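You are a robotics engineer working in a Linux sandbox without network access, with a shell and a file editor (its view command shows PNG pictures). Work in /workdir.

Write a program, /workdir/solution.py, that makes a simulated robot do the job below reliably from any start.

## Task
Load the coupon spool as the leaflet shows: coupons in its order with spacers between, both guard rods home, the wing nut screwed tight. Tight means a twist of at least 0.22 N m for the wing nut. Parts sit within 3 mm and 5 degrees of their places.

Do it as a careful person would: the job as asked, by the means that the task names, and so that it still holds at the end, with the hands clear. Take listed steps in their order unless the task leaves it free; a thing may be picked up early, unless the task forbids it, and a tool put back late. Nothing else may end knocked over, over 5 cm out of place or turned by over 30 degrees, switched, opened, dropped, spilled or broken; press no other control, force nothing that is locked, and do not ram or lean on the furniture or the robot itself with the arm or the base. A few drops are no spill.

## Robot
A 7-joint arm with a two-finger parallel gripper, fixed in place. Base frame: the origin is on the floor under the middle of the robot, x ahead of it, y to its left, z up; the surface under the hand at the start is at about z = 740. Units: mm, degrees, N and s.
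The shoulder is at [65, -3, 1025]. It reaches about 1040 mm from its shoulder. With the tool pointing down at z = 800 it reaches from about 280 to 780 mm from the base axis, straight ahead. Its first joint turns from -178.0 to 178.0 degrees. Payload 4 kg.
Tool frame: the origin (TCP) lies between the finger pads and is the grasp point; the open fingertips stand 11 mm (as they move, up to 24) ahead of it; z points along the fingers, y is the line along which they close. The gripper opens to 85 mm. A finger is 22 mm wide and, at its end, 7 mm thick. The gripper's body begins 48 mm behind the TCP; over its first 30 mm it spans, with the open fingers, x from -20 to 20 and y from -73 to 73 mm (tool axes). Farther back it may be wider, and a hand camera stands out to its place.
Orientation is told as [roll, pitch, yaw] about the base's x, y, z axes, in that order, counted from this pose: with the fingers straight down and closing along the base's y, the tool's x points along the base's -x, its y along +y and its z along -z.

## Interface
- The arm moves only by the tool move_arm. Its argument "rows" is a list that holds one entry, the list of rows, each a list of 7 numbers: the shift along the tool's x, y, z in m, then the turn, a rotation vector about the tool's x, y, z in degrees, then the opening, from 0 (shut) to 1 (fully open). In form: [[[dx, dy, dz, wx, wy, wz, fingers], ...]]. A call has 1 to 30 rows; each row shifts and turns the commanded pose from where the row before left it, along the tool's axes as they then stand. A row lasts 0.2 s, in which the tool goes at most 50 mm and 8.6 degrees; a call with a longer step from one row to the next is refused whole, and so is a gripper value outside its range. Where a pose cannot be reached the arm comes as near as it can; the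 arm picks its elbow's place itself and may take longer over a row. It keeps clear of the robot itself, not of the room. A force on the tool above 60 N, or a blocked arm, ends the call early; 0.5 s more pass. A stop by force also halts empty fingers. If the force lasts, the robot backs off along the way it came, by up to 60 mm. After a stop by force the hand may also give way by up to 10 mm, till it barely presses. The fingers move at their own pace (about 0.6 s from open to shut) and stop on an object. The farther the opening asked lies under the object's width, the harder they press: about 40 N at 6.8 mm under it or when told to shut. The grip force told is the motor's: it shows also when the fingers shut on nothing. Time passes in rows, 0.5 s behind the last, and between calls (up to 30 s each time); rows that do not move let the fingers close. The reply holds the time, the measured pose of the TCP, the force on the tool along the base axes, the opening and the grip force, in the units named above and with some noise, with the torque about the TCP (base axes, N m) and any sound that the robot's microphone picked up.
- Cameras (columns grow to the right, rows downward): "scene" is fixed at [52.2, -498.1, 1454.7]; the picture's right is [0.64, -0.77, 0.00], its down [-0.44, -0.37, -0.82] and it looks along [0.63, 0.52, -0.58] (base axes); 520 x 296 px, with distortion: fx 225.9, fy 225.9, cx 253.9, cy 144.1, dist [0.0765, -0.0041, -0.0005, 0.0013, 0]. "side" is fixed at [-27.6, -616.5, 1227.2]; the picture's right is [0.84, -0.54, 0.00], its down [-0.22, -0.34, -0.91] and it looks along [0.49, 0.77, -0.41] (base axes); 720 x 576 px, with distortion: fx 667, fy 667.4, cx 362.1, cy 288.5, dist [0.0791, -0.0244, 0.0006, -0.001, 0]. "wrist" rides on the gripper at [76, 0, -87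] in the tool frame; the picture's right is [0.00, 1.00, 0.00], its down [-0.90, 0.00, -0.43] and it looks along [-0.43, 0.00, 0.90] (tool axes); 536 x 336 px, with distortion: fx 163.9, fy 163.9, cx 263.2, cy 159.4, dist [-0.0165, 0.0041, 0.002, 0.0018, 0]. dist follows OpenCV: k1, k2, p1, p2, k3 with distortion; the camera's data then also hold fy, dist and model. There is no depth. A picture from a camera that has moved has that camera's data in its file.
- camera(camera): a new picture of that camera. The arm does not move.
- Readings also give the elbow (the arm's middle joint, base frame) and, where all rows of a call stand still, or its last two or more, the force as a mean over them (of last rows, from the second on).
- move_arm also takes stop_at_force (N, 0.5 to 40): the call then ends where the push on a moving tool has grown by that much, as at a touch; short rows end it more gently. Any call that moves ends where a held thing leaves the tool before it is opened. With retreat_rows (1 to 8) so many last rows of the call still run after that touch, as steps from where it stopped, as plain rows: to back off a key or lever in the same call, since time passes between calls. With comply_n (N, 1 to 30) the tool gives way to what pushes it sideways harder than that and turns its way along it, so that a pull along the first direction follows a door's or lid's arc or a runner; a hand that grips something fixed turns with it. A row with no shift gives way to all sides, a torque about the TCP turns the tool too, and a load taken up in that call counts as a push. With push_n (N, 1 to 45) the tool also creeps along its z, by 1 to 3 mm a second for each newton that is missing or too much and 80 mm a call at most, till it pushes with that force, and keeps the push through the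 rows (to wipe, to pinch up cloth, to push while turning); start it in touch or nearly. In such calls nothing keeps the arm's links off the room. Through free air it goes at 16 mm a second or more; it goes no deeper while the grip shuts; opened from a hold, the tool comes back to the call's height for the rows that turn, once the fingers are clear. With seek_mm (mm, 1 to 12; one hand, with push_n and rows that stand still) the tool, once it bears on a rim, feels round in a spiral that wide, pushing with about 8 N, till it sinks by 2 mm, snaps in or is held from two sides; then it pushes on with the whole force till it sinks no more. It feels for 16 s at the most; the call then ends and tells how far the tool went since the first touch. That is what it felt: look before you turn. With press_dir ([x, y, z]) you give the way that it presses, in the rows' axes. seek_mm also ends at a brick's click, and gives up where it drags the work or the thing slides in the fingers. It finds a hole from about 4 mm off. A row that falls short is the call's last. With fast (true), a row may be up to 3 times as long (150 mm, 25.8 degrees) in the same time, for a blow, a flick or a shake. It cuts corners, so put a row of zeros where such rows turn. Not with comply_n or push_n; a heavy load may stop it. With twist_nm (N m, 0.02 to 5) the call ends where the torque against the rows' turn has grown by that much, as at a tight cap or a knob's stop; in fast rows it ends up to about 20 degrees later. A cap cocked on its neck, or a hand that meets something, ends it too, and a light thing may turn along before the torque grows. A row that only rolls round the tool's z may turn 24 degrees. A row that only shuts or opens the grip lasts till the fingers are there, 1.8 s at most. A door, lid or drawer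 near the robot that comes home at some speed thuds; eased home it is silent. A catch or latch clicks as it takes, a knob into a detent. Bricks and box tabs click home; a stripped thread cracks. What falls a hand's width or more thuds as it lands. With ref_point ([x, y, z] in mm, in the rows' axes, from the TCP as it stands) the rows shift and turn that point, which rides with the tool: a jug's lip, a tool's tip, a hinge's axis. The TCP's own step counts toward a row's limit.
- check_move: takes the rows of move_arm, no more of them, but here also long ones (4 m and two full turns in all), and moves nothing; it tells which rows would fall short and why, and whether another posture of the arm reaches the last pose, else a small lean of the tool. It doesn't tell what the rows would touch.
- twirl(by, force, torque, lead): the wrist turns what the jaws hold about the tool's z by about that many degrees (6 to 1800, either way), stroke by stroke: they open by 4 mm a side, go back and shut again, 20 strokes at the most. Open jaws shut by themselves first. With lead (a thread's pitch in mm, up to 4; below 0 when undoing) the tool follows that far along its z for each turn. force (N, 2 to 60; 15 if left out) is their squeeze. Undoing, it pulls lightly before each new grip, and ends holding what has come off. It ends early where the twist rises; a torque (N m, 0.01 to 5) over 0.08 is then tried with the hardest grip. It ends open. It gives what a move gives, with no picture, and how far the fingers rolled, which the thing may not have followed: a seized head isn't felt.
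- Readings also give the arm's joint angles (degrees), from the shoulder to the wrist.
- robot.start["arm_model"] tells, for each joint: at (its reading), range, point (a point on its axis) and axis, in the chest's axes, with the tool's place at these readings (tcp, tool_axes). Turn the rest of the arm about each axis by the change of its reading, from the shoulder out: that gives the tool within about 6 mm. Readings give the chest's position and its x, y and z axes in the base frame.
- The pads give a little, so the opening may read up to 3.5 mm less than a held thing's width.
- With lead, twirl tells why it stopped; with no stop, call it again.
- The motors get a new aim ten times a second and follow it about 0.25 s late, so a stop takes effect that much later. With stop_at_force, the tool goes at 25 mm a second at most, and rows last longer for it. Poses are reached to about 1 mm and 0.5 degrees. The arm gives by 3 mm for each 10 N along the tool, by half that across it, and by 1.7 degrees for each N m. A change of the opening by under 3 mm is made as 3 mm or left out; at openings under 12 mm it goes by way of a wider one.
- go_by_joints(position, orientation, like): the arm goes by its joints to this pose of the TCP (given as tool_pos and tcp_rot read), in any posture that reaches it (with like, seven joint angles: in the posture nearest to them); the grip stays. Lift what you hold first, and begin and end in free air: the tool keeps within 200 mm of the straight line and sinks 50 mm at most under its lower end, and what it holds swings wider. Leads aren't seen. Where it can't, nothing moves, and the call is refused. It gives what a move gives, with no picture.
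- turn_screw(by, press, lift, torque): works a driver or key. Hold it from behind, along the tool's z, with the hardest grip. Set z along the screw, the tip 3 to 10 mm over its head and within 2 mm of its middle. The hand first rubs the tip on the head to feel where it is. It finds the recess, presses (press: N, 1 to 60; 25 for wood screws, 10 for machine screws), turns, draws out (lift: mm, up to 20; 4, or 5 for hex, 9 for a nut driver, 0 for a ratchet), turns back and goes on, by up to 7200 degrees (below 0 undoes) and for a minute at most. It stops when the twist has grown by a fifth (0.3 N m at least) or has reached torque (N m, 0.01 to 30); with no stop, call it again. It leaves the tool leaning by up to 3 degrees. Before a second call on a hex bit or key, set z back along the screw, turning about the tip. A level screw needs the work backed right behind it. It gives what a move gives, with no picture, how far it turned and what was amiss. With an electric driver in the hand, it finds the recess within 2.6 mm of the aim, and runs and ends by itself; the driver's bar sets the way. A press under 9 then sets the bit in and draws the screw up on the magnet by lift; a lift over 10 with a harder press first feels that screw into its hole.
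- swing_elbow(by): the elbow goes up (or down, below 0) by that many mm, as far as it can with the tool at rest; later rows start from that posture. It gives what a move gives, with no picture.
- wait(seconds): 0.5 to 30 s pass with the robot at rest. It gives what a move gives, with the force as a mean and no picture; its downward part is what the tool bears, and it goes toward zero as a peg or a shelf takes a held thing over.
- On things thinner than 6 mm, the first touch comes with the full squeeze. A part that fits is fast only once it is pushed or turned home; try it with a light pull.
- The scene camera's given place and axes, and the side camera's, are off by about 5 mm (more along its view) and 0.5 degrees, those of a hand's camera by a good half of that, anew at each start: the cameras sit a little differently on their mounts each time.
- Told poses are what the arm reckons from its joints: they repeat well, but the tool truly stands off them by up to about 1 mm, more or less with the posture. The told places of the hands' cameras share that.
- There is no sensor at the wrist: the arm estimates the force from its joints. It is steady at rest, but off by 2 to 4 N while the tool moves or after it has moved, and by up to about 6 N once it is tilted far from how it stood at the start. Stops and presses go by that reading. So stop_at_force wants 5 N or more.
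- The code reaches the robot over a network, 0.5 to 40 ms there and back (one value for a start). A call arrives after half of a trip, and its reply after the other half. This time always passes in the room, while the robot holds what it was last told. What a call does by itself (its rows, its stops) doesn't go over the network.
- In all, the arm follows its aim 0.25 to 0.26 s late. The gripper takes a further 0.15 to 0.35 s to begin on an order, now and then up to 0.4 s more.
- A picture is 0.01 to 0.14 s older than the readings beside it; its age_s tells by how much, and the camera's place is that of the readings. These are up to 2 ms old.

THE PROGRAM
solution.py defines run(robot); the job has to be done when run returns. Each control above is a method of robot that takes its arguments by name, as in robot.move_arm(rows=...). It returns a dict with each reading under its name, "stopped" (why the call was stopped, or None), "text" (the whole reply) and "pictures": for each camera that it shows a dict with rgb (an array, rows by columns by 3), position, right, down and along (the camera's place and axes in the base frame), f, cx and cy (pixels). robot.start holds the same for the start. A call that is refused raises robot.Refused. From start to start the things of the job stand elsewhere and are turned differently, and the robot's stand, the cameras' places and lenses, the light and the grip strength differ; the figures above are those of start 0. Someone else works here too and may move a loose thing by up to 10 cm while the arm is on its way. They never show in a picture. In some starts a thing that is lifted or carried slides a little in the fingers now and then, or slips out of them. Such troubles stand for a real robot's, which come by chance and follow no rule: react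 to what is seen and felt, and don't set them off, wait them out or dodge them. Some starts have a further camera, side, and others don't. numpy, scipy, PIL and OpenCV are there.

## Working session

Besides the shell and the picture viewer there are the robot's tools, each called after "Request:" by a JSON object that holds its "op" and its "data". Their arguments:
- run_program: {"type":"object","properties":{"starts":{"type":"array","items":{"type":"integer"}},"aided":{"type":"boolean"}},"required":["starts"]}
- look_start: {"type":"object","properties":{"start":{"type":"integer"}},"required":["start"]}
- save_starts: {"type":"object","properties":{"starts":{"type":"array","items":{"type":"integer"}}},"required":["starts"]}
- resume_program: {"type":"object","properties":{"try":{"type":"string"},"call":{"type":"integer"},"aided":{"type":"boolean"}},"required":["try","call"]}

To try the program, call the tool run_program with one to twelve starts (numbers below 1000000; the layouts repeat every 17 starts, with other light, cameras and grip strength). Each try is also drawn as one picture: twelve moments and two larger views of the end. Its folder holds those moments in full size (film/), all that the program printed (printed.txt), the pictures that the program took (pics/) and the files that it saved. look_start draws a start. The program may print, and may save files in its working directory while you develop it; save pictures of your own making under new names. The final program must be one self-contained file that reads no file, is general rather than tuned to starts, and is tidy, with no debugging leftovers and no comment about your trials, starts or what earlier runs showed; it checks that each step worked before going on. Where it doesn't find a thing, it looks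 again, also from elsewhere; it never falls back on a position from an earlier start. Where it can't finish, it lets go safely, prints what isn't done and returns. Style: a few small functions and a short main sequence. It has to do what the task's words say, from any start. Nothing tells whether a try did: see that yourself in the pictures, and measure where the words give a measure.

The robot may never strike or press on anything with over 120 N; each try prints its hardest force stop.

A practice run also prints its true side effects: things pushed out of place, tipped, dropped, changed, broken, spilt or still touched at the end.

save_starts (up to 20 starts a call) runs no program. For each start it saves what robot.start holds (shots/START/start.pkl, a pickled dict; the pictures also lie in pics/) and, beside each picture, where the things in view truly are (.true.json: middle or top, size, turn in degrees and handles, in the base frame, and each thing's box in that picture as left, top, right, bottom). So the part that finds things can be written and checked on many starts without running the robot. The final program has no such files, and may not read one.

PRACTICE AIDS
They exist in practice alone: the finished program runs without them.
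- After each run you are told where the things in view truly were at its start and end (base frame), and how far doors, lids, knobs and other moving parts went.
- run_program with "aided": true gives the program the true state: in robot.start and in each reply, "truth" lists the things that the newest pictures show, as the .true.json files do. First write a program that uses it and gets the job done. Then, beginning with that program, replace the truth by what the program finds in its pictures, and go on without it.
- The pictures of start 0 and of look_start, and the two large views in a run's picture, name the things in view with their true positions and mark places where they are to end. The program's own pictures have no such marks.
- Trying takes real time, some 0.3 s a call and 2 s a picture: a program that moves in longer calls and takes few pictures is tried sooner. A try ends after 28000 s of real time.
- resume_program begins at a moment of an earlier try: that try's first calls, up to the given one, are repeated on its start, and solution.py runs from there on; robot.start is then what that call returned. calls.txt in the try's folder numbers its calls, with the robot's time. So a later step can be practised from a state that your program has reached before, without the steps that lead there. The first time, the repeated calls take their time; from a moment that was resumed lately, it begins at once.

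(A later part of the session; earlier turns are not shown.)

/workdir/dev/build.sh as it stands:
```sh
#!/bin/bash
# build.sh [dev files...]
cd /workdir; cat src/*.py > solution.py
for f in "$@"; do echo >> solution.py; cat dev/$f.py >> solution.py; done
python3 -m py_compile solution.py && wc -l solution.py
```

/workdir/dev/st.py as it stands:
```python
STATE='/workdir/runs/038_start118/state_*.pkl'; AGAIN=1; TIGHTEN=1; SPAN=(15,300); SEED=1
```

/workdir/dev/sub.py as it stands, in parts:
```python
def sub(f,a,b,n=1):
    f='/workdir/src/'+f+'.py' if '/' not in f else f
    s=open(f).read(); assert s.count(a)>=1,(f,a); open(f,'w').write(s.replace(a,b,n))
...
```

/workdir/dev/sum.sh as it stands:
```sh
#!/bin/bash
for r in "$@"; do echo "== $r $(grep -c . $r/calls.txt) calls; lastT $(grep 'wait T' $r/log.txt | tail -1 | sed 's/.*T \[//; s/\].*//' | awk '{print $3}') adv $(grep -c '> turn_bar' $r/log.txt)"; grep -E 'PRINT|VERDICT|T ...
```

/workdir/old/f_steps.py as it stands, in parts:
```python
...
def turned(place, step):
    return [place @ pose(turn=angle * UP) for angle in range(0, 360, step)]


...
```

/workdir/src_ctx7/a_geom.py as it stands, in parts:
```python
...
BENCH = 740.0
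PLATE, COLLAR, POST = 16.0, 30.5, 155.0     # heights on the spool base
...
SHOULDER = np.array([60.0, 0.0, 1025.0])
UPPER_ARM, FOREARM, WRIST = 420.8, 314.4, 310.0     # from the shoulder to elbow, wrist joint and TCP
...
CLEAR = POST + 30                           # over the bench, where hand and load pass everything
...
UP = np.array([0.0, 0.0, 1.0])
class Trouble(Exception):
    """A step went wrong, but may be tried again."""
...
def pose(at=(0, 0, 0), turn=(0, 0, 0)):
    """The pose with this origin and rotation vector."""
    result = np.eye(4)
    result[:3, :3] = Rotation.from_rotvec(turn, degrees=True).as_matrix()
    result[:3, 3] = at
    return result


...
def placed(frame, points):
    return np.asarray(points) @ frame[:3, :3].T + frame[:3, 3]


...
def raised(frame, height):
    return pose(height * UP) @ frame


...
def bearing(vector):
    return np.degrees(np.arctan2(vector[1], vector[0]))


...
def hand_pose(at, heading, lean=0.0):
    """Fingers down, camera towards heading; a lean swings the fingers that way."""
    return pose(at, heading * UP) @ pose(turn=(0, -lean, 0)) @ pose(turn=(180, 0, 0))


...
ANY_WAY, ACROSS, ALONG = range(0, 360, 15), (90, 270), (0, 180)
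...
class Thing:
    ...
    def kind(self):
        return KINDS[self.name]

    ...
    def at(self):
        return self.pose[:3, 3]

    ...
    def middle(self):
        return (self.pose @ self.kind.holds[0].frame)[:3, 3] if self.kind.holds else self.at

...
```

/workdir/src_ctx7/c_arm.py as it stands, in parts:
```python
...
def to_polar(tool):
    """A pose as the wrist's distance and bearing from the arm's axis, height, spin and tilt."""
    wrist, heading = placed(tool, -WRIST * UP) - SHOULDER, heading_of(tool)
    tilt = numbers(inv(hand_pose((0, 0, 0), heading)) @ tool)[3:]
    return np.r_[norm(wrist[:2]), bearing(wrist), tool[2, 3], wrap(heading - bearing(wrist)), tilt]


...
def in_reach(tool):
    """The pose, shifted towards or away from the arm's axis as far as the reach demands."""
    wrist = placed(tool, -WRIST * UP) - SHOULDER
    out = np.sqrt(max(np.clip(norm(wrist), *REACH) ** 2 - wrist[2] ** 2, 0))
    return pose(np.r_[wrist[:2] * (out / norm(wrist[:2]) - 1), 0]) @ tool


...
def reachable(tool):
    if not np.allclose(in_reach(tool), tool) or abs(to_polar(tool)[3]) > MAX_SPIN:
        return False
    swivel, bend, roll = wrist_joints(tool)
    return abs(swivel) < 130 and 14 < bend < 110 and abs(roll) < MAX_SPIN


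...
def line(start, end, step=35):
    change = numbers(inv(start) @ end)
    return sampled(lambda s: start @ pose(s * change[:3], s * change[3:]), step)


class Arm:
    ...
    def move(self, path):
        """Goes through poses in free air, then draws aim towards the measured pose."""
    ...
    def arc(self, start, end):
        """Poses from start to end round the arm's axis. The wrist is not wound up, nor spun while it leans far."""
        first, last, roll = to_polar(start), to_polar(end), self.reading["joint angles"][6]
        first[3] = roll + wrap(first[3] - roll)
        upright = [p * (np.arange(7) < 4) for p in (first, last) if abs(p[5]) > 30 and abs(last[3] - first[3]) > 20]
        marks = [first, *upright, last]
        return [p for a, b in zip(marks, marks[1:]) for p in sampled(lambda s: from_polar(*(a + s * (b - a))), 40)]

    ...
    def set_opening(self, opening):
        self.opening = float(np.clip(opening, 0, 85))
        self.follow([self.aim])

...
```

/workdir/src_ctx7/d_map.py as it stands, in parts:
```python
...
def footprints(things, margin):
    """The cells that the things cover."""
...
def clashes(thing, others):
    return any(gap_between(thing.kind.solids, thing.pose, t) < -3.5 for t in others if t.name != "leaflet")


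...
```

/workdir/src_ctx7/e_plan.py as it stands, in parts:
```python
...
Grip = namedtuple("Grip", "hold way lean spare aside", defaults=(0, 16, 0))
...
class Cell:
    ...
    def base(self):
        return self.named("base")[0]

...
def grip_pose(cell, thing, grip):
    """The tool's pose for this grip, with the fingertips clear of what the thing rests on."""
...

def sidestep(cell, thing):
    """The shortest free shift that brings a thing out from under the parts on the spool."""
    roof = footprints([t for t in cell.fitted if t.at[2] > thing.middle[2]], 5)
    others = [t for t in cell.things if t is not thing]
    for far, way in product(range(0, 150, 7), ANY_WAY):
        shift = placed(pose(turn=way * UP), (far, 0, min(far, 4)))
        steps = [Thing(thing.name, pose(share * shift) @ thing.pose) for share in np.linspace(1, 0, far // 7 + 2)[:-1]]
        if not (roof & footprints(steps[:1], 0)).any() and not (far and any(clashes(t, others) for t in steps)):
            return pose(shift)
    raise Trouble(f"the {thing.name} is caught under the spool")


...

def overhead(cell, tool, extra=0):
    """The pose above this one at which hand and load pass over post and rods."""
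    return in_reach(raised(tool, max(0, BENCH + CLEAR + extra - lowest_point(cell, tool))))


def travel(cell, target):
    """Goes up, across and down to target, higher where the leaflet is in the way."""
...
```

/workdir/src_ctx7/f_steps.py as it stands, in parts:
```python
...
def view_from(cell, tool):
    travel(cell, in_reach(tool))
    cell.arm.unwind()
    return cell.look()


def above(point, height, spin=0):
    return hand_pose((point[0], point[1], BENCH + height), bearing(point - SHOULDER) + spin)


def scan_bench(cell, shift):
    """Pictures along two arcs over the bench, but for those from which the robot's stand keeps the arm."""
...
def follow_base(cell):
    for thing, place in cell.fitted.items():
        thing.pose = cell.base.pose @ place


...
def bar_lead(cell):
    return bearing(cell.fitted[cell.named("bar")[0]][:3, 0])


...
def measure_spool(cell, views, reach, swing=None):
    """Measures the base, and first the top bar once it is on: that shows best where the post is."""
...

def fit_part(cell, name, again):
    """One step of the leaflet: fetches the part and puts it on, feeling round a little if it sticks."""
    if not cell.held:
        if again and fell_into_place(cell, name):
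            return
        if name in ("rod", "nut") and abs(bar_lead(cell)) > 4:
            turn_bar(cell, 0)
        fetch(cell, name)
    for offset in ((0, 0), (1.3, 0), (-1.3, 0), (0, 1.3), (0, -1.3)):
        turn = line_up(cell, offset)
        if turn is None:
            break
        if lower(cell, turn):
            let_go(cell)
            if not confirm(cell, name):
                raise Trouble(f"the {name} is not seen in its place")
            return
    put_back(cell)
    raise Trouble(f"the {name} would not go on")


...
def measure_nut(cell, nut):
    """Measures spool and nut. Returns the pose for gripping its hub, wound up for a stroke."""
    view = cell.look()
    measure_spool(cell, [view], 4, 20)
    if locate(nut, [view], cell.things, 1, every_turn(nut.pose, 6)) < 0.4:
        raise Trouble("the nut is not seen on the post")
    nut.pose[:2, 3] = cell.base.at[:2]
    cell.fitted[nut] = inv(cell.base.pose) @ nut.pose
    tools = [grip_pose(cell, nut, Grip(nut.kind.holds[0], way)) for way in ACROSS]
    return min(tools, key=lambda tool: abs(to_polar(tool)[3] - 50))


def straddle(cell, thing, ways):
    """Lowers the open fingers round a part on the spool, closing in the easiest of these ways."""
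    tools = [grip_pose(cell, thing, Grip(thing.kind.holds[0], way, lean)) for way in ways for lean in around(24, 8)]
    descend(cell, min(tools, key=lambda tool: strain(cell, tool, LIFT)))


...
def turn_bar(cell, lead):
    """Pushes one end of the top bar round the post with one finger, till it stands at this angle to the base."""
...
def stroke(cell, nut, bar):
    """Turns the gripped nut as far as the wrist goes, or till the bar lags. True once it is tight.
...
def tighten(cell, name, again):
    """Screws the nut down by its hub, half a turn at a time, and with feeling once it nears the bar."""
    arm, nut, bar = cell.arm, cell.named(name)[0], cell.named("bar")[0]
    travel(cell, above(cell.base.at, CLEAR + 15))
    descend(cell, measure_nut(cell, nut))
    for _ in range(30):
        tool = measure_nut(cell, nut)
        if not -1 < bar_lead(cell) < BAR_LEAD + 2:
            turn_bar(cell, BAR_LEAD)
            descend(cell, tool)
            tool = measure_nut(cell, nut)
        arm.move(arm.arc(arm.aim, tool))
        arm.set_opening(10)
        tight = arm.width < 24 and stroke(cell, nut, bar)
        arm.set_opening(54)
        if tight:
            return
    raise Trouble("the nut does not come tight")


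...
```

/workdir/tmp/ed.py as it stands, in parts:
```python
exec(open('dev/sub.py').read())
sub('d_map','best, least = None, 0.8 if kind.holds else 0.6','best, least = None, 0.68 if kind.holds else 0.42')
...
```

View /workdir/runs/040_start126/film.png

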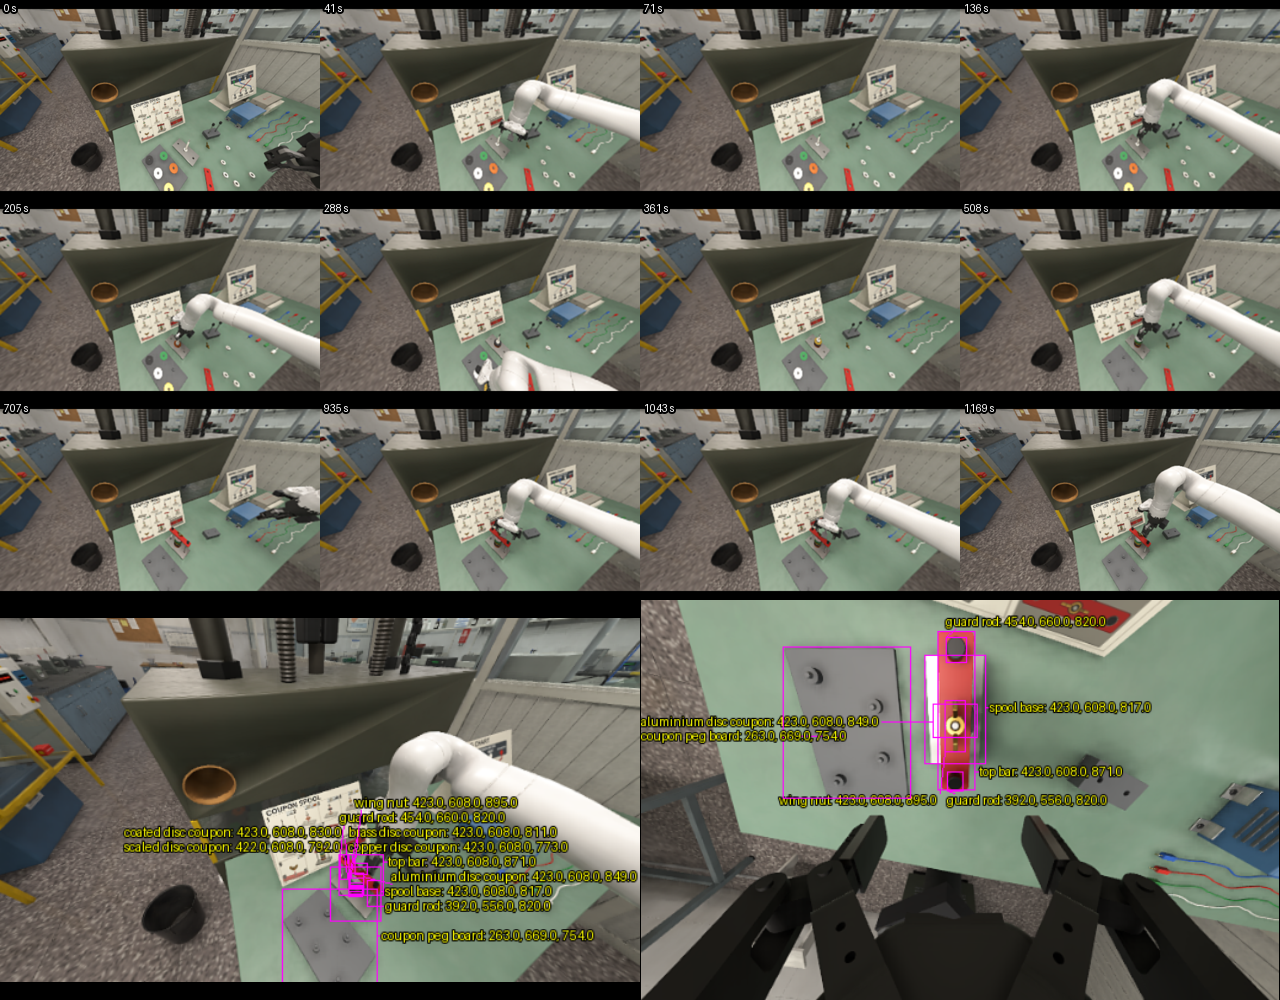

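```bash
cd /workdir && python3 - <<'E'
exec(open('dev/sub.py').read())
sub('src/e_plan.py','''def sidestep(cell, thing):
    """The shortest free shift that brings a thing out from under the parts on the spool."""
    roof = footprints([t for t in cell.fitted if t.at[2] > thing.middle[2]], 5)
    others = [t for t in cell.things if t is not thing]
    for far, way in product(range(0, 150, 7), ANY_WAY):
        shift = placed(pose(turn=way * UP), (far, 0, min(far, 4)))
        steps = [Thing(thing.name, pose(share * shift) @ thing.pose) for share in np.linspace(1, 0, far // 7 + 2)[:-1]]
        if not (roof & footprints(steps[:1], 0)).any() and not (far and any(clashes(t, others) for t in steps)):
            return pose(shift)
    raise Trouble(f"the {thing.name} is caught under the spool")
''','''def slides(thing, rise):
    """Shifts over the bench, the shortest first, each with the thing at its end and back along its way."""
    for far, way in product(range(0, 150, 7), ANY_WAY):
        shift = placed(pose(turn=way * UP), (far, 0, min(far, rise)))
        shares = np.linspace(1, 0, far // 7 + 2)[:-1]
        yield shift, [Thing(thing.name, pose(share * shift) @ thing.pose) for share in shares]


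def sidestep(cell, thing):
    """The shortest free shift that brings a thing out from under the parts on the spool."""
    roof = footprints([t for t in cell.fitted if t.at[2] > thing.middle[2]], 5)
    others = [t for t in cell.things if t is not thing]
    for shift, way in slides(thing, 4):
        if not (roof & footprints(way[:1], 0)).any() and not (shift.any() and any(clashes(t, others) for t in way)):
            return pose(shift)
    raise Trouble(f"the {thing.name} is caught under the spool")


def shift_into_reach(cell):
    """The shortest free shift of the base after which an upright hand reaches the post; zero if there is none."""
    taken = footprints([t for t in cell.loose if t is not cell.base], 3)
    for shift, way in slides(cell.base, 0):
        if reachable(above(way[0].at, CLEAR + 15)) and not (shift.any() and (taken & footprints(way, 0)).any()):
            return shift
    return np.zeros(3)
''')
sub('src/f_steps.py','''def above(point, height, spin=0):
    return hand_pose((point[0], point[1], BENCH + height), bearing(point - SHOULDER) + spin)


''','')
sub('src/e_plan.py','''def overhead(cell, tool, extra=0):''','''def above(point, height, spin=0):
    return hand_pose((point[0], point[1], BENCH + height), bearing(point - SHOULDER) + spin)


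def overhead(cell, tool, extra=0):''')
sub('src/f_steps.py','''def fit_part(cell, name, again):''','''def draw_near(cell):
    """Carries the spool by its post, just off the bench, if it stands where its nut could not be turned."""
    arm, shift = cell.arm, pose(shift_into_reach(cell))
    if shift[:3, 3].any():
        straddle(cell, Thing("rod", raised(cell.base.pose, POST - 18)), ANY_WAY)
        arm.set_opening(0)
        marks = [arm.aim, raised(arm.aim, 10), shift @ raised(arm.aim, 10), shift @ arm.aim]
        arm.move([tool for a, b in zip(marks, marks[1:]) for tool in line(a, b, 4)])
        arm.set_opening(85)
        cell.base.pose = shift @ cell.base.pose
        follow_base(cell)
        measure_spool(cell, [view_from(cell, above(cell.base.at, CLEAR + 15))], 8)


def fit_part(cell, name, again):''')
sub('src/f_steps.py','''        if name in ("rod", "nut") and abs(bar_lead(cell)) > 4:
            turn_bar(cell, 0)
''','''        if name not in ("rod", "nut"):
            draw_near(cell)
        elif abs(bar_lead(cell)) > 4:
            turn_bar(cell, 0)
''')
sub('src/f_steps.py','''    travel(cell, above(cell.base.at, CLEAR + 15))
    descend''','''    travel(cell, in_reach(above(cell.base.at, CLEAR + 15)))
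    descend''')
E
ls runs/040_start126/state_*; grep -n -E 'fit_part|found|survey' runs/040_start126/log.txt | head -12 | cut -c1-250
sed -i 's/for _n in .straighten_rod nudge/for _n in '"'"'draw_near level_bar straighten_rod nudge/' dev/hook_log.py; grep -n 'for _n in' dev/hook_log.py
```

```text
runs/040_start126/state_102.pkl
runs/040_start126/state_121.pkl
runs/040_start126/state_148.pkl
runs/040_start126/state_167.pkl
runs/040_start126/state_186.pkl
runs/040_start126/state_223.pkl
runs/040_start126/state_246.pkl
runs/040_start126/state_265.pkl
runs/040_start126/state_284.pkl
runs/040_start126/state_303.pkl
runs/040_start126/state_322.pkl
runs/040_start126/state_341.pkl
runs/040_start126/state_361.pkl
runs/040_start126/state_380.pkl
runs/040_start126/state_409.pkl
runs/040_start126/state_438.pkl
runs/040_start126/state_468.pkl
runs/040_start126/state_498.pkl
runs/040_start126/state_526.pkl
runs/040_start126/state_557.pkl
runs/040_start126/state_588.pkl
runs/040_start126/state_60.pkl
runs/040_start126/state_618.pkl
runs/040_start126/state_648.pkl
runs/040_start126/state_83.pkl
1:[0] > survey 0
16:[23] found base[406, 555, 740] board[265, 673, 740] holder[602, 373, 740] leaflet[515, 725, 740] 
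22:[31] found bar[276, 418, 740] 
27:[31] > survey 1
41:[53] found base[423, 608, 740] board[263, 668, 740] holder[599, 369, 740] leaflet[511, 721, 740] 
46:[60] found bar[274, 413, 740] 
50:[60] found base[423, 608, 740] board[264, 669, 740] holder[600, 369, 740] leaflet[511, 721, 740] 
51:[60] found copper[279, 610, 762] brass[183, 620, 762] coated[323, 682, 762] aluminium[227, 691, 762] bar[276, 413, 740] nut[495, 401, 740] spacer[407, 191, 740] spacer[419, 323, 740] spacer[529, 272, 740] spacer[334, 283, 740] spacer[354, 326, 740
52:[60] > fit_part copper True
94:[83] > fit_part spacer False
128:[102] > fit_part scaled False
162:[121] > fit_part spacer False
40:for _n in 'draw_near level_bar straighten_rod nudge survey pick rearrange turn_bar put_back line_up lower confirm fit_part tighten stroke plan_grip let_go'.split():
```

```bash
cd /workdir && echo "STATE='/workdir/runs/040_start126/state_*.pkl'; AGAIN=0; TIGHTEN=1; SPAN=(15,300); SEED=1" > dev/st.py; dev/build.sh hook_log st main_resume
```

```text
1574 solution.py
```

Request:
{"op": "resume_program", "data": {"try": "040_start126", "call": 60, "aided": true}}

```text
start 126: the program ran to its end; ended at 1775 s after 974 calls; force stops 0; side effects: none; picture: runs/041_start126/film.png
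truly, at the start (base frame, mm): spool base middle [405.0, 550.0, 817.0], turned 60.0 degrees; copper disc coupon middle [278.0, 611.0, 764.0], turned 149.0 degrees; spool spacer middle [354.0, 325.0, 747.0], turned -152.0 degrees; scaled disc coupon middle [270.0, 763.0, 764.0], turned 149.0 degrees; spool spacer middle [529.0, 271.0, 747.0], turned 135.0 degrees; brass disc coupon middle [183.0, 620.0, 764.0], turned 149.0 degrees; spool spacer middle [407.0, 190.0, 747.0], turned 116.0 degrees; coated disc coupon middle [322.0, 682.0, 764.0], turned 149.0 degrees; spool spacer middle [334.0, 282.0, 747.0], turned 152.0 degrees; aluminium disc coupon middle [227.0, 691.0, 764.0], turned 149.0 degrees; spool spacer middle [419.0, 323.0, 747.0], turned 136.0 degrees; top bar middle [275.0, 413.0, 745.0], turned 6.0 degrees; guard rod middle [585.0, 394.0, 818.0], turned 125.0 degrees; guard rod middle [619.0, 345.0, 818.0], turned 125.0 degrees; wing nut middle [495.0, 400.0, 752.0], turned 15.0 degrees
truly, at the end (base frame, mm): spool base middle [396.0, 591.0, 817.0], turned 47.0 degrees; copper disc coupon middle [396.0, 591.0, 773.0], turned -46.0 degrees; spool spacer middle [396.0, 590.0, 783.0], turned 88.0 degrees; scaled disc coupon middle [396.0, 591.0, 792.0], turned -151.0 degrees; spool spacer middle [397.0, 591.0, 839.0], turned 74.0 degrees; brass disc coupon middle [397.0, 592.0, 811.0], turned -150.0 degrees; spool spacer middle [396.0, 592.0, 858.0], turned 28.0 degrees; coated disc coupon middle [396.0, 591.0, 830.0], turned -158.0 degrees; spool spacer middle [397.0, 591.0, 820.0], turned 59.0 degrees; aluminium disc coupon middle [397.0, 591.0, 849.0], turned -153.0 degrees; spool spacer middle [397.0, 592.0, 801.0], turned 29.0 degrees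; top bar middle [397.0, 591.0, 870.0], turned 46.0 degrees; guard rod middle [355.0, 548.0, 819.0], turned 139.0 degrees; guard rod middle [437.0, 635.0, 819.0], turned 102.0 degrees; wing nut middle [396.0, 591.0, 887.0], turned -15.0 degrees; coupon peg board middle [263.0, 669.0, 754.0], turned -32.0 degrees
Trouble with the copper: the arm fell short of its aim
Trouble with the copper: the arm fell short of its aim
Trouble with the copper: the arm fell short of its aim
Trouble with the copper: the arm fell short of its aim
Trouble with the copper: the arm fell short of its aim
Trouble with the copper: the arm fell short of its aim
Trouble with the copper: the part slipped out of the fingers
Trouble with the copper: the arm fell short of its aim
Trouble with the nut: the part slipped out of the fingers
```

```bash
cd /workdir && grep -A9 '> draw_near' runs/041_start126/log.txt | head -120 | cut -c1-230; grep 'found base' runs/041_start126/log.txt | cut -c1-60; dev/sum.sh runs/041_start126
```

```text
[60] > draw_near
[61]     mv 19  [422.8, 606.0, 934.7] [-0.1, 8.0, -120.8] F [1.1, 0.8, -0.8] T 0.07 w 54.4 0.1 j [57, 56, -8, 37, 7, 79, -2] t 115.3 
[62]     mv 8 {'stop_at_force': 7} [422.5, 606.1, 904.5] [-0.1, 8.0, -120.8] F [2.5, 1.6, 1.0] T 0.2 w 54.4 0.0 j [56, 57, -8, 41, 7, 74, -3] t 117.4 
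[63]     mv 1  [423.0, 605.8, 904.4] [0.0, 8.1, -120.8] F [1.4, -0.4, 1.2] T 0.08 w 7.6 23.5 j [56, 57, -8, 41, 7, 74, -3] t 118.7 
[64]     mv 18  [396.8, 592.7, 912.8] [0.0, 9.5, -120.9] F [10.4, 8.3, 6.4] T 0.1 w 7.6 23.7 j [57, 51, -8, 53, 7, 67, -5] t 122.8 
[64] PRINT Trouble with the copper: the arm fell short of its aim
[65]     mv 1  [399.0, 594.5, 912.1] [-0.1, 9.8, -121.1] F [1.6, 0.9, -0.1] T 0.0 w 30.0 0.0 j [57, 51, -8, 53, 7, 67, -5] t 124.8 
[65] > survey 1
[66]     mv 17  [68.7, 304.5, 1061.3] [-0.6, 19.0, -92.3] F [0.8, 0.5, -0.3] T 0.03 w 85.2 0.1 j [62, -14, -19, 118, -9, 57, 11] t 128.8 
[67]     mv swing_elbow {'by': 100} [68.8, 304.6, 1061.2] [-0.6, 19.0, -92.3] F [0.7, 0.5, -0.3] T 0.02 w 85.2 0.1 j [62, -14, -19, 118, -9, 57, 11] t 129.6 
--
[99] > draw_near
[100]     mv 19  [408.3, 610.9, 933.1] [0.1, 8.0, -141.5] F [2.2, 1.3, 1.4] T 0.06 w 54.4 0.1 j [67, 56, 17, 38, -12, 80, -18] t 194.7 
[101]     mv 7 {'stop_at_force': 7} [408.3, 611.1, 903.1] [0.1, 8.0, -141.5] F [2.0, 0.6, 1.2] T 0.12 w 54.4 0.0 j [67, 57, 17, 42, -12, 75, -18] t 196.6 
[102]     mv 1  [408.2, 611.1, 903.1] [0.1, 8.0, -141.5] F [2.0, 0.6, 1.2] T 0.12 w 7.6 23.3 j [67, 57, 17, 42, -12, 75, -18] t 198.1 
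[103]     mv 17  [401.6, 590.7, 915.3] [-0.3, 9.6, -141.7] F [9.1, 6.4, 6.3] T 0.09 w 7.6 23.1 j [68, 51, 17, 52, -11, 69, -17] t 202.0 
[103] PRINT Trouble with the copper: the arm fell short of its aim
[104]     mv 1  [401.7, 590.8, 916.2] [-0.3, 9.8, -141.5] F [2.2, 0.7, 1.1] T 0.01 w 30.4 0.1 j [68, 51, 17, 52, -11, 69, -17] t 203.9 
[104] > survey 2
[105]     mv 16  [105.0, 300.2, 1058.9] [-0.7, 19.0, -99.2] F [1.7, 1.5, 0.2] T 0.01 w 85.2 0.1 j [88, -14, 5, 119, 1, 56, -2] t 207.7 
[107]     mv 10  [289.1, 199.3, 1057.7] [-0.2, 19.1, -139.2] F [1.9, 0.5, 1.6] T 0.04 w 85.2 0.0 j [68, -16, 20, 120, 9, 56, -11] t 210.2 
--
[139] > draw_near
[140]     mv 13  [418.1, 593.7, 933.7] [-0.1, 8.1, -94.5] F [1.5, 1.1, 0.9] T 0.14 w 54.4 0.0 j [57, 54, 1, 41, -5, 78, 29] t 273.5 
[141]     mv 7 {'stop_at_force': 7} [418.2, 593.9, 903.5] [-0.2, 8.1, -94.5] F [1.8, 1.9, 1.3] T 0.16 w 54.4 0.3 j [57, 55, 0, 45, -5, 73, 30] t 275.4 
[142]     mv 1  [417.9, 593.9, 903.4] [-0.2, 8.1, -94.5] F [1.7, 0.7, 1.7] T 0.15 w 7.6 24.0 j [57, 55, 0, 45, -5, 73, 30] t 276.9 
[143]     mv 15  [406.7, 587.0, 913.8] [0.9, 9.2, -94.6] F [9.6, 5.7, 3.2] T 0.06 w 7.6 24.1 j [58, 51, 0, 51, -4, 69, 29] t 280.4 
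[143] PRINT Trouble with the copper: the arm fell short of its aim
[144]     mv 1  [406.4, 587.3, 914.3] [0.7, 9.3, -94.8] F [1.5, 1.8, 2.0] T 0.19 w 30.4 0.0 j [58, 51, 0, 51, -4, 69, 29] t 282.1 
[144] > survey 3
[145]     mv 18  [56.4, 305.1, 1058.6] [-0.8, 19.3, -90.3] F [1.1, 0.4, 0.3] T 0.05 w 85.2 0.0 j [79, -14, -8, 119, -4, 56, 5] t 286.2 
[147]     mv 10  [256.1, 233.5, 1058.3] [-0.4, 19.3, -130.1] F [0.4, 2.0, 0.4] T -0.13 w 85.2 0.0 j [61, -14, 9, 119, 3, 55, -4] t 288.7 
--
[178] > draw_near
[179]     mv 22  [411.0, 597.2, 933.2] [-0.1, 7.7, -167.1] F [2.4, 0.0, 0.1] T 0.13 w 54.4 0.0 j [66, 56, 15, 37, -7, 82, -45] t 353.1 
[180]     mv 7 {'stop_at_force': 7} [411.2, 597.7, 903.5] [-0.1, 7.7, -167.1] F [3.0, 2.0, 0.0] T 0.14 w 54.4 0.0 j [67, 57, 15, 41, -7, 77, -45] t 355.0 
[181]     mv 1  [411.3, 597.3, 903.7] [0.0, 7.7, -167.1] F [2.2, 3.1, 0.3] T 0.06 w 7.2 24.0 j [67, 57, 15, 41, -7, 77, -45] t 356.7 
[182]     mv 15  [400.9, 589.4, 913.9] [-0.6, 9.3, -167.6] F [9.1, 5.6, 4.0] T 0.02 w 7.2 24.4 j [69, 53, 16, 48, -6, 73, -46] t 360.2 
[182] PRINT Trouble with the copper: the arm fell short of its aim
[183]     mv 1  [401.0, 589.9, 914.1] [-0.7, 9.1, -167.7] F [3.2, 0.1, -0.9] T 0.04 w 30.0 0.0 j [68, 53, 16, 48, -6, 73, -46] t 362.0 
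[183] > survey 4
[184]     mv 16  [92.9, 302.8, 1058.0] [-0.7, 19.7, -97.4] F [1.4, 0.4, 0.2] T 0.05 w 85.2 0.2 j [84, -14, 1, 120, 0, 55, 0] t 365.7 
[186]     mv 10  [281.9, 207.6, 1055.8] [-0.3, 19.2, -137.2] F [2.4, 0.7, 1.2] T 0.1 w 85.2 0.2 j [66, -15, 17, 120, 7, 56, -9] t 368.2 
--
[218] > draw_near
[219]     mv 9  [414.8, 593.1, 933.9] [-0.2, 8.0, -63.7] F [1.7, 0.5, -0.7] T 0.04 w 54.4 0.0 j [56, 58, 0, 34, -7, 84, 61] t 432.4 
[220]     mv 7 {'stop_at_force': 7} [414.5, 593.0, 904.0] [-0.2, 8.0, -63.7] F [1.2, 0.5, 0.4] T 0.14 w 54.4 0.1 j [56, 58, 0, 38, -7, 80, 61] t 434.3 
[221]     mv 1  [414.9, 593.2, 904.2] [-0.1, 8.0, -63.7] F [2.7, 1.4, 0.6] T 0.14 w 7.6 24.0 j [56, 58, 0, 38, -7, 80, 61] t 436.0 
[222]     mv 15  [401.8, 590.6, 912.3] [1.1, 8.5, -63.9] F [10.8, 5.4, 3.0] T 0.1 w 7.6 24.2 j [57, 54, -1, 45, -6, 75, 60] t 439.5 
[222] PRINT Trouble with the copper: the arm fell short of its aim
[223]     mv 1  [401.6, 590.8, 912.9] [1.2, 8.6, -63.7] F [0.5, -0.5, -1.9] T 0.12 w 30.4 0.0 j [56, 54, -1, 45, -6, 75, 61] t 441.1 
[223] > survey 5
[224]     mv 19  [45.7, 304.2, 1059.3] [-0.7, 19.5, -88.0] F [1.6, -0.3, 1.2] T 0.02 w 85.2 0.0 j [81, -14, -8, 119, -4, 56, 5] t 445.4 
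[226]     mv 10  [246.6, 239.8, 1057.7] [0.0, 19.5, -127.7] F [0.7, 0.5, 1.1] T 0.03 w 85.2 0.2 j [62, -14, 8, 120, 3, 55, -4] t 448.0 
--
[257] > draw_near
[258]     mv 8  [403.4, 594.3, 933.4] [-0.2, -7.9, -1.6] F [0.9, 1.3, -0.1] T 0.04 w 54.4 0.1 j [61, 58, -8, 35, 14, 85, 112] t 508.5 
[259]     mv 7 {'stop_at_force': 7} [403.3, 594.6, 904.3] [-0.2, -7.9, -1.6] F [0.5, 1.0, 0.5] T 0.04 w 54.4 0.0 j [61, 58, -8, 39, 14, 80, 112] t 510.4 
[260]     mv 1  [403.2, 594.9, 904.1] [-0.1, -7.9, -1.2] F [2.9, 3.1, 1.0] T 0.1 w 7.6 23.5 j [61, 58, -8, 39, 14, 80, 112] t 511.9 
[261]     mv 13  [396.8, 592.5, 911.7] [0.8, -8.7, -1.8] F [9.4, 4.6, 1.4] T 0.0 w 7.6 23.7 j [62, 56, -6, 43, 12, 78, 111] t 515.0 
[261] PRINT Trouble with the copper: the arm fell short of its aim
[262]     mv 1  [396.7, 592.3, 912.2] [0.9, -8.9, -2.0] F [1.9, -0.5, 0.1] T 0.1 w 30.4 0.1 j [62, 55, -5, 43, 13, 77, 111] t 516.6 
[262] > survey 6
[263]     mv 21  [82.2, 304.8, 1057.6] [-0.5, 19.8, -95.3] F [1.0, 0.3, 0.7] T 0.04 w 85.2 0.0 j [74, -14, -8, 119, -4, 55, 4] t 521.3 
[265]     mv 10  [275.1, 216.3, 1058.1] [0.0, 19.3, -134.9] F [0.7, 2.0, -0.4] T -0.14 w 85.2 0.2 j [56, -14, 8, 119, 4, 56, -4] t 523.9 
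--
[295] > draw_near
[296]     mv 30  [406.8, 591.9, 933.1] [0.1, -8.0, 118.3] F [1.2, 1.3, -0.5] T 0.16 w 54.4 0.0 j [59, 56, 10, 37, -16, 84, -114] t 587.4 
[297]     mv 1  [407.0, 591.8, 933.6] [0.1, -8.0, 118.3] F [1.2, 1.3, -0.5] T 0.15 w 54.4 0.1 j [59, 56, 10, 37, -16, 84, -114] t 588.0 
[298]     mv 7 {'stop_at_force': 7} [407.0, 592.1, 903.5] [0.1, -8.0, 118.3] F [2.5, 0.2, 0.9] T 0.11 w 54.4 0.1 j [59, 57, 10, 41, -16, 79, -113] t 590.0 
[299]     mv 1  [407.2, 592.2, 903.8] [0.0, -8.0, 118.3] F [2.3, 0.6, 1.0] T 0.08 w 7.6 24.1 j [59, 57, 10, 41, -16, 79, -113] t 591.5 
[300]     mv 13  [399.5, 589.9, 909.1] [-0.8, -8.2, 118.2] F [7.6, 5.2, 1.1] T 0.01 w 7.6 23.9 j [60, 55, 10, 45, -16, 77, -114] t 594.6 
[301]     mv 1  [400.6, 589.4, 908.8] [-0.8, -8.3, 118.2] F [2.3, 1.5, 0.3] T -0.01 w 85.2 0.1 j [60, 55, 10, 45, -16, 77, -113] t 597.3 
[302]     mv 20  [388.8, 589.5, 936.1] [-0.3, -0.5, -119.3] F [2.8, 1.1, -0.3] T -0.05 w 85.2 0.1 j [59, 60, -6, 28, 5, 92, -2] t 601.8 
[303]   q base 0.91 at [399.3  592.07 740.  ] tilt 0.0 yaw -120.6 err [ 0.3  -0.93  6.75] true tilt 0 yaw 59.0 
[303] > pick copper
--
[343] > draw_near
[344]     mv 25  [398.2, 592.8, 934.9] [0.1, 8.0, 164.2] F [2.0, 0.9, 0.8] T 0.03 w 54.4 0.0 j [66, 59, 10, 32, -1, 88, -77] t 688.0 
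[345]     mv 8 {'stop_at_force': 7} [398.7, 592.6, 904.6] [0.1, 8.0, 164.3] F [3.4, 0.1, 2.1] T 0.05 w 54.4 0.1 j [66, 59, 10, 37, -1, 83, -77] t 690.1 
[346]     mv 1  [398.7, 592.3, 904.7] [0.1, 8.0, 164.3] F [3.2, 0.5, 1.6] T -0.01 w 7.2 23.6 j [66, 59, 10, 37, -1, 83, -77] t 691.6 
[347]     mv 11  [396.9, 592.8, 910.5] [-0.7, 8.6, 164.0] F [8.8, 4.7, 0.9] T -0.13 w 7.2 24.0 j [67, 58, 10, 38, 0, 82, -78] t 694.3 
[347] PRINT Trouble with the copper: the arm fell short of its aim
[348]     mv 1  [397.5, 592.3, 910.8] [-0.7, 8.6, 164.0] F [2.1, 1.3, 0.6] T -0.08 w 30.0 0.1 j [67, 58, 10, 38, 0, 82, -78] t 696.6 
[348] > survey 8
[349]     mv 17  [72.3, 305.1, 1056.9] [-0.1, 20.1, -92.9] F [1.7, 0.7, -1.0] T 0.02 w 85.2 0.1 j [75, -14, -9, 120, -4, 54, 5] t 700.6 
[351]     mv 10  [267.2, 223.0, 1058.6] [0.1, 19.8, -133.0] F [2.5, 0.4, 1.9] T 0.0 w 85.2 0.2 j [58, -15, 8, 120, 4, 55, -4] t 703.2 
--
[382] > draw_near
[383]     mv 29  [401.2, 590.0, 933.0] [-0.1, -8.0, 134.3] F [1.0, 2.3, 0.6] T 0.09 w 54.4 0.0 j [62, 58, 23, 34, -28, 89, -95] t 769.2 
[384]     mv 7 {'stop_at_force': 7} [400.7, 590.1, 904.0] [-0.1, -8.0, 134.3] F [0.9, 1.0, 1.2] T 0.22 w 54.4 0.1 j [63, 59, 23, 39, -28, 84, -94] t 771.1 
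[385]     mv 1  [401.1, 590.4, 904.3] [-0.1, -8.0, 134.3] F [2.1, 0.1, 1.2] T 0.16 w 7.2 23.7 j [63, 59, 23, 38, -28, 84, -94] t 772.6 
[386]     mv 11  [399.5, 590.7, 909.1] [-0.9, -8.0, 134.3] F [6.6, 3.8, 0.5] T 0.01 w 7.2 23.8 j [64, 58, 23, 40, -27, 83, -94] t 775.3 
[387]     mv 1  [400.4, 590.4, 909.3] [-0.8, -8.0, 134.3] F [1.9, 1.1, 0.0] T 0.06 w 85.2 0.1 j [63, 58, 23, 40, -27, 83, -94] t 778.1 
[388]     mv 18  [389.9, 588.9, 936.2] [-0.3, -0.6, -119.4] F [2.6, 1.2, -1.5] T 0.01 w 85.2 0.1 j [62, 60, 9, 29, -8, 92, 2] t 782.2 
[389]   q base 0.89 at [399.28 592.24 740.  ] tilt 0.0 yaw -120.5 err [ 0.28 -0.76  6.75] true tilt 0 yaw 59.0 
[389] > pick copper
[389] > plan_grip copper
--
[409] > draw_near
[410]     mv 18  [400.8, 590.1, 934.1] [0.1, -8.0, 134.6] F [1.3, 1.9, 1.8] T 0.15 w 54.4 0.1 j [62, 58, 22, 34, -26, 89, -95] t 828.5 
[411]     mv 7 {'stop_at_force': 7} [400.4, 590.1, 904.3] [0.1, -8.0, 134.6] F [2.1, 1.6, 3.2] T 0.18 w 54.4 0.0 j [62, 59, 21, 38, -26, 84, -94] t 830.5 
[412]     mv 1  [400.8, 590.3, 904.5] [0.0, -8.0, 134.6] F [1.8, 2.9, 1.8] T 0.17 w 7.2 23.4 j [62, 59, 21, 38, -26, 84, -94] t 832.0 
[413]     mv 11  [396.6, 587.8, 907.0] [-0.1, -7.8, 134.5] F [4.2, -0.9, 4.2] T 0.06 w 7.2 23.6 j [63, 58, 21, 40, -26, 84, -94] t 834.7 
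[414]     mv 1  [396.1, 587.9, 906.9] [-0.1, -7.8, 134.5] F [1.0, 0.2, 0.7] T 0.04 w 85.2 0.1 j [63, 58, 21, 40, -26, 84, -94] t 836.4 
[415]     mv 18  [391.9, 591.2, 938.0] [0.0, -0.2, -119.6] F [2.3, 0.7, 1.1] T 0.07 w 85.2 0.0 j [62, 60, 8, 28, -7, 93, 2] t 840.5 
[416]   q base 0.96 at [394.84 589.38 740.  ] tilt 0.0 yaw -120.3 err [-0.16 -0.63  6.75] true tilt 0 yaw 60.0 
[416] > pick spacer
[416] > plan_grip spacer
--
[436] > draw_near
[436] > pick scaled
[436] > plan_grip scaled
[436] < plan_grip (48, array([0. , 0. , 2.5]), 345, 16, 16, 0)
[437]     mv 10  [265.4, 741.1, 938.4] [0.0, 16.0, -105.2] F [1.6, 1.6, 0.7] T 0.05 w 84.8 0.0 j [74, 62, -2, 27, 2, 76, 0] t 887.4 
[438]   q scaled 0.83 at [271.25 763.43 762.  ] tilt 0.0 yaw -0.1 err [1.25 0.43 0.51] true tilt 0 yaw 149.0 
[438]   q base 0.95 at [394.82 589.26 739.99] tilt 0.0 yaw -120.4 err [-0.17 -0.75  6.74] true tilt 0 yaw 60.0 
[439]     mv 5  [270.1, 760.1, 811.1] [0.0, 16.0, -105.2] F [2.1, 0.9, 0.2] T 0.06 w 64.0 0.1 j [74, 70, -2, 31, 2, 63, 0] t 889.1 
[440]   q scaled 0.76 at [271.35 763.37 762.  ] tilt 0.0 yaw -0.1 err [1.35 0.37 0.51] true tilt 0 yaw 149.0 
[441]     mv 2  [270.2, 760.2, 807.6] [0.0, 16.0, -105.2] F [2.0, 1.7, 0.1] T 0.18 w 64.0 0.1 j [74, 70, -2, 31, 2, 62, 0] t 890.1 
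[87] found base[410, 614, 740] board[263, 669, 740] holder[6
[127] found base[417, 598, 740] board[263, 669, 740] holder[
[166] found base[413, 598, 740] board[263, 669, 740] holder[
[205] found base[413, 597, 740] board[264, 669, 740] holder[
[245] found base[406, 596, 740] board[263, 669, 740] holder[
[284] found base[406, 595, 740] board[263, 669, 740] holder[
[332] found base[399, 593, 740] board[263, 669, 740] holder[
[370] found base[399, 593, 740] board[263, 669, 740] holder[
[691] found base[395, 590, 740] board[263, 669, 740] holder[
== runs/041_start126 1034 calls; lastT 0.66 adv 1
[64] PRINT Trouble with the copper: the arm fell short of its aim
[103] PRINT Trouble with the copper: the arm fell short of its aim
[143] PRINT Trouble with the copper: the arm fell short of its aim
[182] PRINT Trouble with the copper: the arm fell short of its aim
[222] PRINT Trouble with the copper: the arm fell short of its aim
[261] PRINT Trouble with the copper: the arm fell short of its aim
[311] PRINT Trouble with the copper: the part slipped out of the fingers
[347] PRINT Trouble with the copper: the arm fell short of its aim
[669]   TEXT ['heard: thud']
[669] PRINT Trouble with the nut: the part slipped out of the fingers
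[1034] VERDICT cop773 spa783 sca792 spa801 bra811 spa820 coa830 spa839 alu849 spa858 bar870y-1 nut887 rod819/0.9 rod819/0.1 base [396.0, 591.0, 817.0] 47.0
```

```bash
cd /workdir && cp src_ctx7/*.py src/ && python3 - <<'E'
exec(open('dev/sub.py').read())
sub('src/f_steps.py','''    """Measures spool and nut. Returns the pose for gripping its hub, wound up for a stroke."""''','''    """Measures spool and nut. Returns the pose for gripping its hub, wound up for a stroke and leant into reach."""''')
sub('src/f_steps.py','''    tools = [grip_pose(cell, nut, Grip(nut.kind.holds[0], way)) for way in ACROSS]
    return min(tools, key=lambda tool: abs(to_polar(tool)[3] - 50))
''','''    tool = min((grip_pose(cell, nut, Grip(nut.kind.holds[0], way)) for way in ACROSS),
               key=lambda tool: abs(to_polar(tool)[3] - 50))
    lean = np.degrees(np.cross(UP, (in_reach(tool) - tool)[:3, 3]) / WRIST)
    return pose(nut.middle, lean) @ pose(-nut.middle) @ tool
''')
sub('src/f_steps.py','''    travel(cell, above(cell.base.at, CLEAR + 15))
    descend''','''    travel(cell, in_reach(above(cell.base.at, CLEAR + 15)))
    descend''')
sub('src/f_steps.py','''        arm.move(arm.arc(arm.aim, tool))
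''','''        halfway = arm.aim @ pose(turn=(to_polar(arm.aim)[3] - to_polar(tool)[3]) / 2 * UP)
        arm.move(line(arm.aim, halfway)[:-1] + line(halfway, tool))
''')
E
grep -n -E '> tighten' runs/040_start126/log.txt | head -3; echo "STATE='/workdir/runs/040_start126/state_*.pkl'; AGAIN=0; TIGHTEN=1; SPAN=(15,300); SEED=1" > dev/st.py; dev/build.sh hook_log st main_resume
```

```text
603:[380] > tighten nut False
625:[409] > tighten nut True
647:[438] > tighten nut True
1546 solution.py
```

Request:
{"op": "resume_program", "data": {"try": "040_start126", "call": 380, "aided": true}}

```text
start 126: the program ran to its end; ended at 1219 s after 285 calls; force stops 0; side effects: none; picture: runs/042_start126/film.png
truly, at the start (base frame, mm): spool base middle [405.0, 550.0, 817.0], turned 60.0 degrees; copper disc coupon middle [278.0, 611.0, 764.0], turned 149.0 degrees; spool spacer middle [354.0, 325.0, 747.0], turned -152.0 degrees; scaled disc coupon middle [270.0, 763.0, 764.0], turned 149.0 degrees; spool spacer middle [529.0, 271.0, 747.0], turned 135.0 degrees; brass disc coupon middle [183.0, 620.0, 764.0], turned 149.0 degrees; spool spacer middle [407.0, 190.0, 747.0], turned 116.0 degrees; coated disc coupon middle [322.0, 682.0, 764.0], turned 149.0 degrees; spool spacer middle [334.0, 282.0, 747.0], turned 152.0 degrees; aluminium disc coupon middle [227.0, 691.0, 764.0], turned 149.0 degrees; spool spacer middle [419.0, 323.0, 747.0], turned 136.0 degrees; top bar middle [275.0, 413.0, 745.0], turned 6.0 degrees; guard rod middle [585.0, 394.0, 818.0], turned 125.0 degrees; guard rod middle [619.0, 345.0, 818.0], turned 125.0 degrees; wing nut middle [495.0, 400.0, 752.0], turned 15.0 degrees
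truly, at the end (base frame, mm): spool base middle [416.0, 604.0, 817.0], turned 60.0 degrees; copper disc coupon middle [416.0, 605.0, 773.0], turned 134.0 degrees; spool spacer middle [415.0, 605.0, 802.0], turned -140.0 degrees; scaled disc coupon middle [416.0, 605.0, 792.0], turned 135.0 degrees; spool spacer middle [529.0, 271.0, 747.0], turned 135.0 degrees; brass disc coupon middle [183.0, 620.0, 764.0], turned 149.0 degrees; spool spacer middle [407.0, 190.0, 747.0], turned 116.0 degrees; coated disc coupon middle [322.0, 682.0, 764.0], turned 149.0 degrees; spool spacer middle [334.0, 282.0, 747.0], turned 152.0 degrees; aluminium disc coupon middle [227.0, 691.0, 764.0], turned 149.0 degrees; spool spacer middle [416.0, 604.0, 783.0], turned 150.0 degrees; top bar middle [275.0, 413.0, 745.0], turned 6.0 degrees; guard rod middle [585.0, 394.0, 818.0], turned 125.0 degrees; guard rod middle [619.0, 345.0, 818.0], turned 125.0 degrees; wing nut middle [495.0, 400.0, 752.0], turned 15.0 degrees; coupon peg board middle [263.0, 669.0, 754.0], turned -31.0 degrees
Trouble with the rod: the arm fell short of its aim
Trouble with the rod: the top bar is not where it was
Trouble with the rod: the arm was stopped: out of reach
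Trouble with the rod: the top bar is not where it was
Trouble with the rod: the top bar is not where it was
Trouble with the rod: the top bar is not where it was
Trouble with the rod: the top bar is not where it was
Trouble with the rod: the top bar is not where it was
Trouble with the rod: the top bar is not where it was
Trouble with the rod: the top bar is not where it was
Not done the rod could not be done
```

```bash
cd /workdir && head -5 runs/042_start126/log.txt | cut -c1-200; for n in 60 100 140 150 160 200 300 380; do sed -n "${n}p" runs/040_start126/calls.txt; sed -n "${n}p" runs/042_start126/calls.txt; done; diff <(head -380 runs/040_start126/calls.txt) <(head -380 runs/042_start126/calls.txt) | head -12
```

```text
[0] STATE /workdir/runs/040_start126/state_341.pkl 240.9411446100644
[341] > fit_part rod False
[341] > pick rod
[341] > plan_grip rod
[341] < plan_grip (16, array([0., 0., 9.]), 105, -32, 16, 0)
60 110.8 s camera
60 110.8 s camera
100 204.5 s move_arm
100 204.5 s move_arm
140 267.1 s move_arm
140 268.4 s move_arm
150 286.5 s camera
150 285.1 s camera
160 299.5 s move_arm
160 298.2 s move_arm
200 365.9 s camera
200 364.2 s camera
300 538.7 s move_arm
300 535.6 s move_arm
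380 681.0 s camera
380 673.3 s camera
136,380c136,380
< 136 262.4 s move_arm
< 137 263.9 s move_arm
< 138 265.6 s move_arm
< 139 265.6 s camera
< 140 267.1 s move_arm
< 141 268.2 s move_arm
< 142 268.2 s camera
< 143 269.4 s move_arm
< 144 273.7 s move_arm
< 145 274.8 s move_arm
< 146 276.1 s move_arm
```

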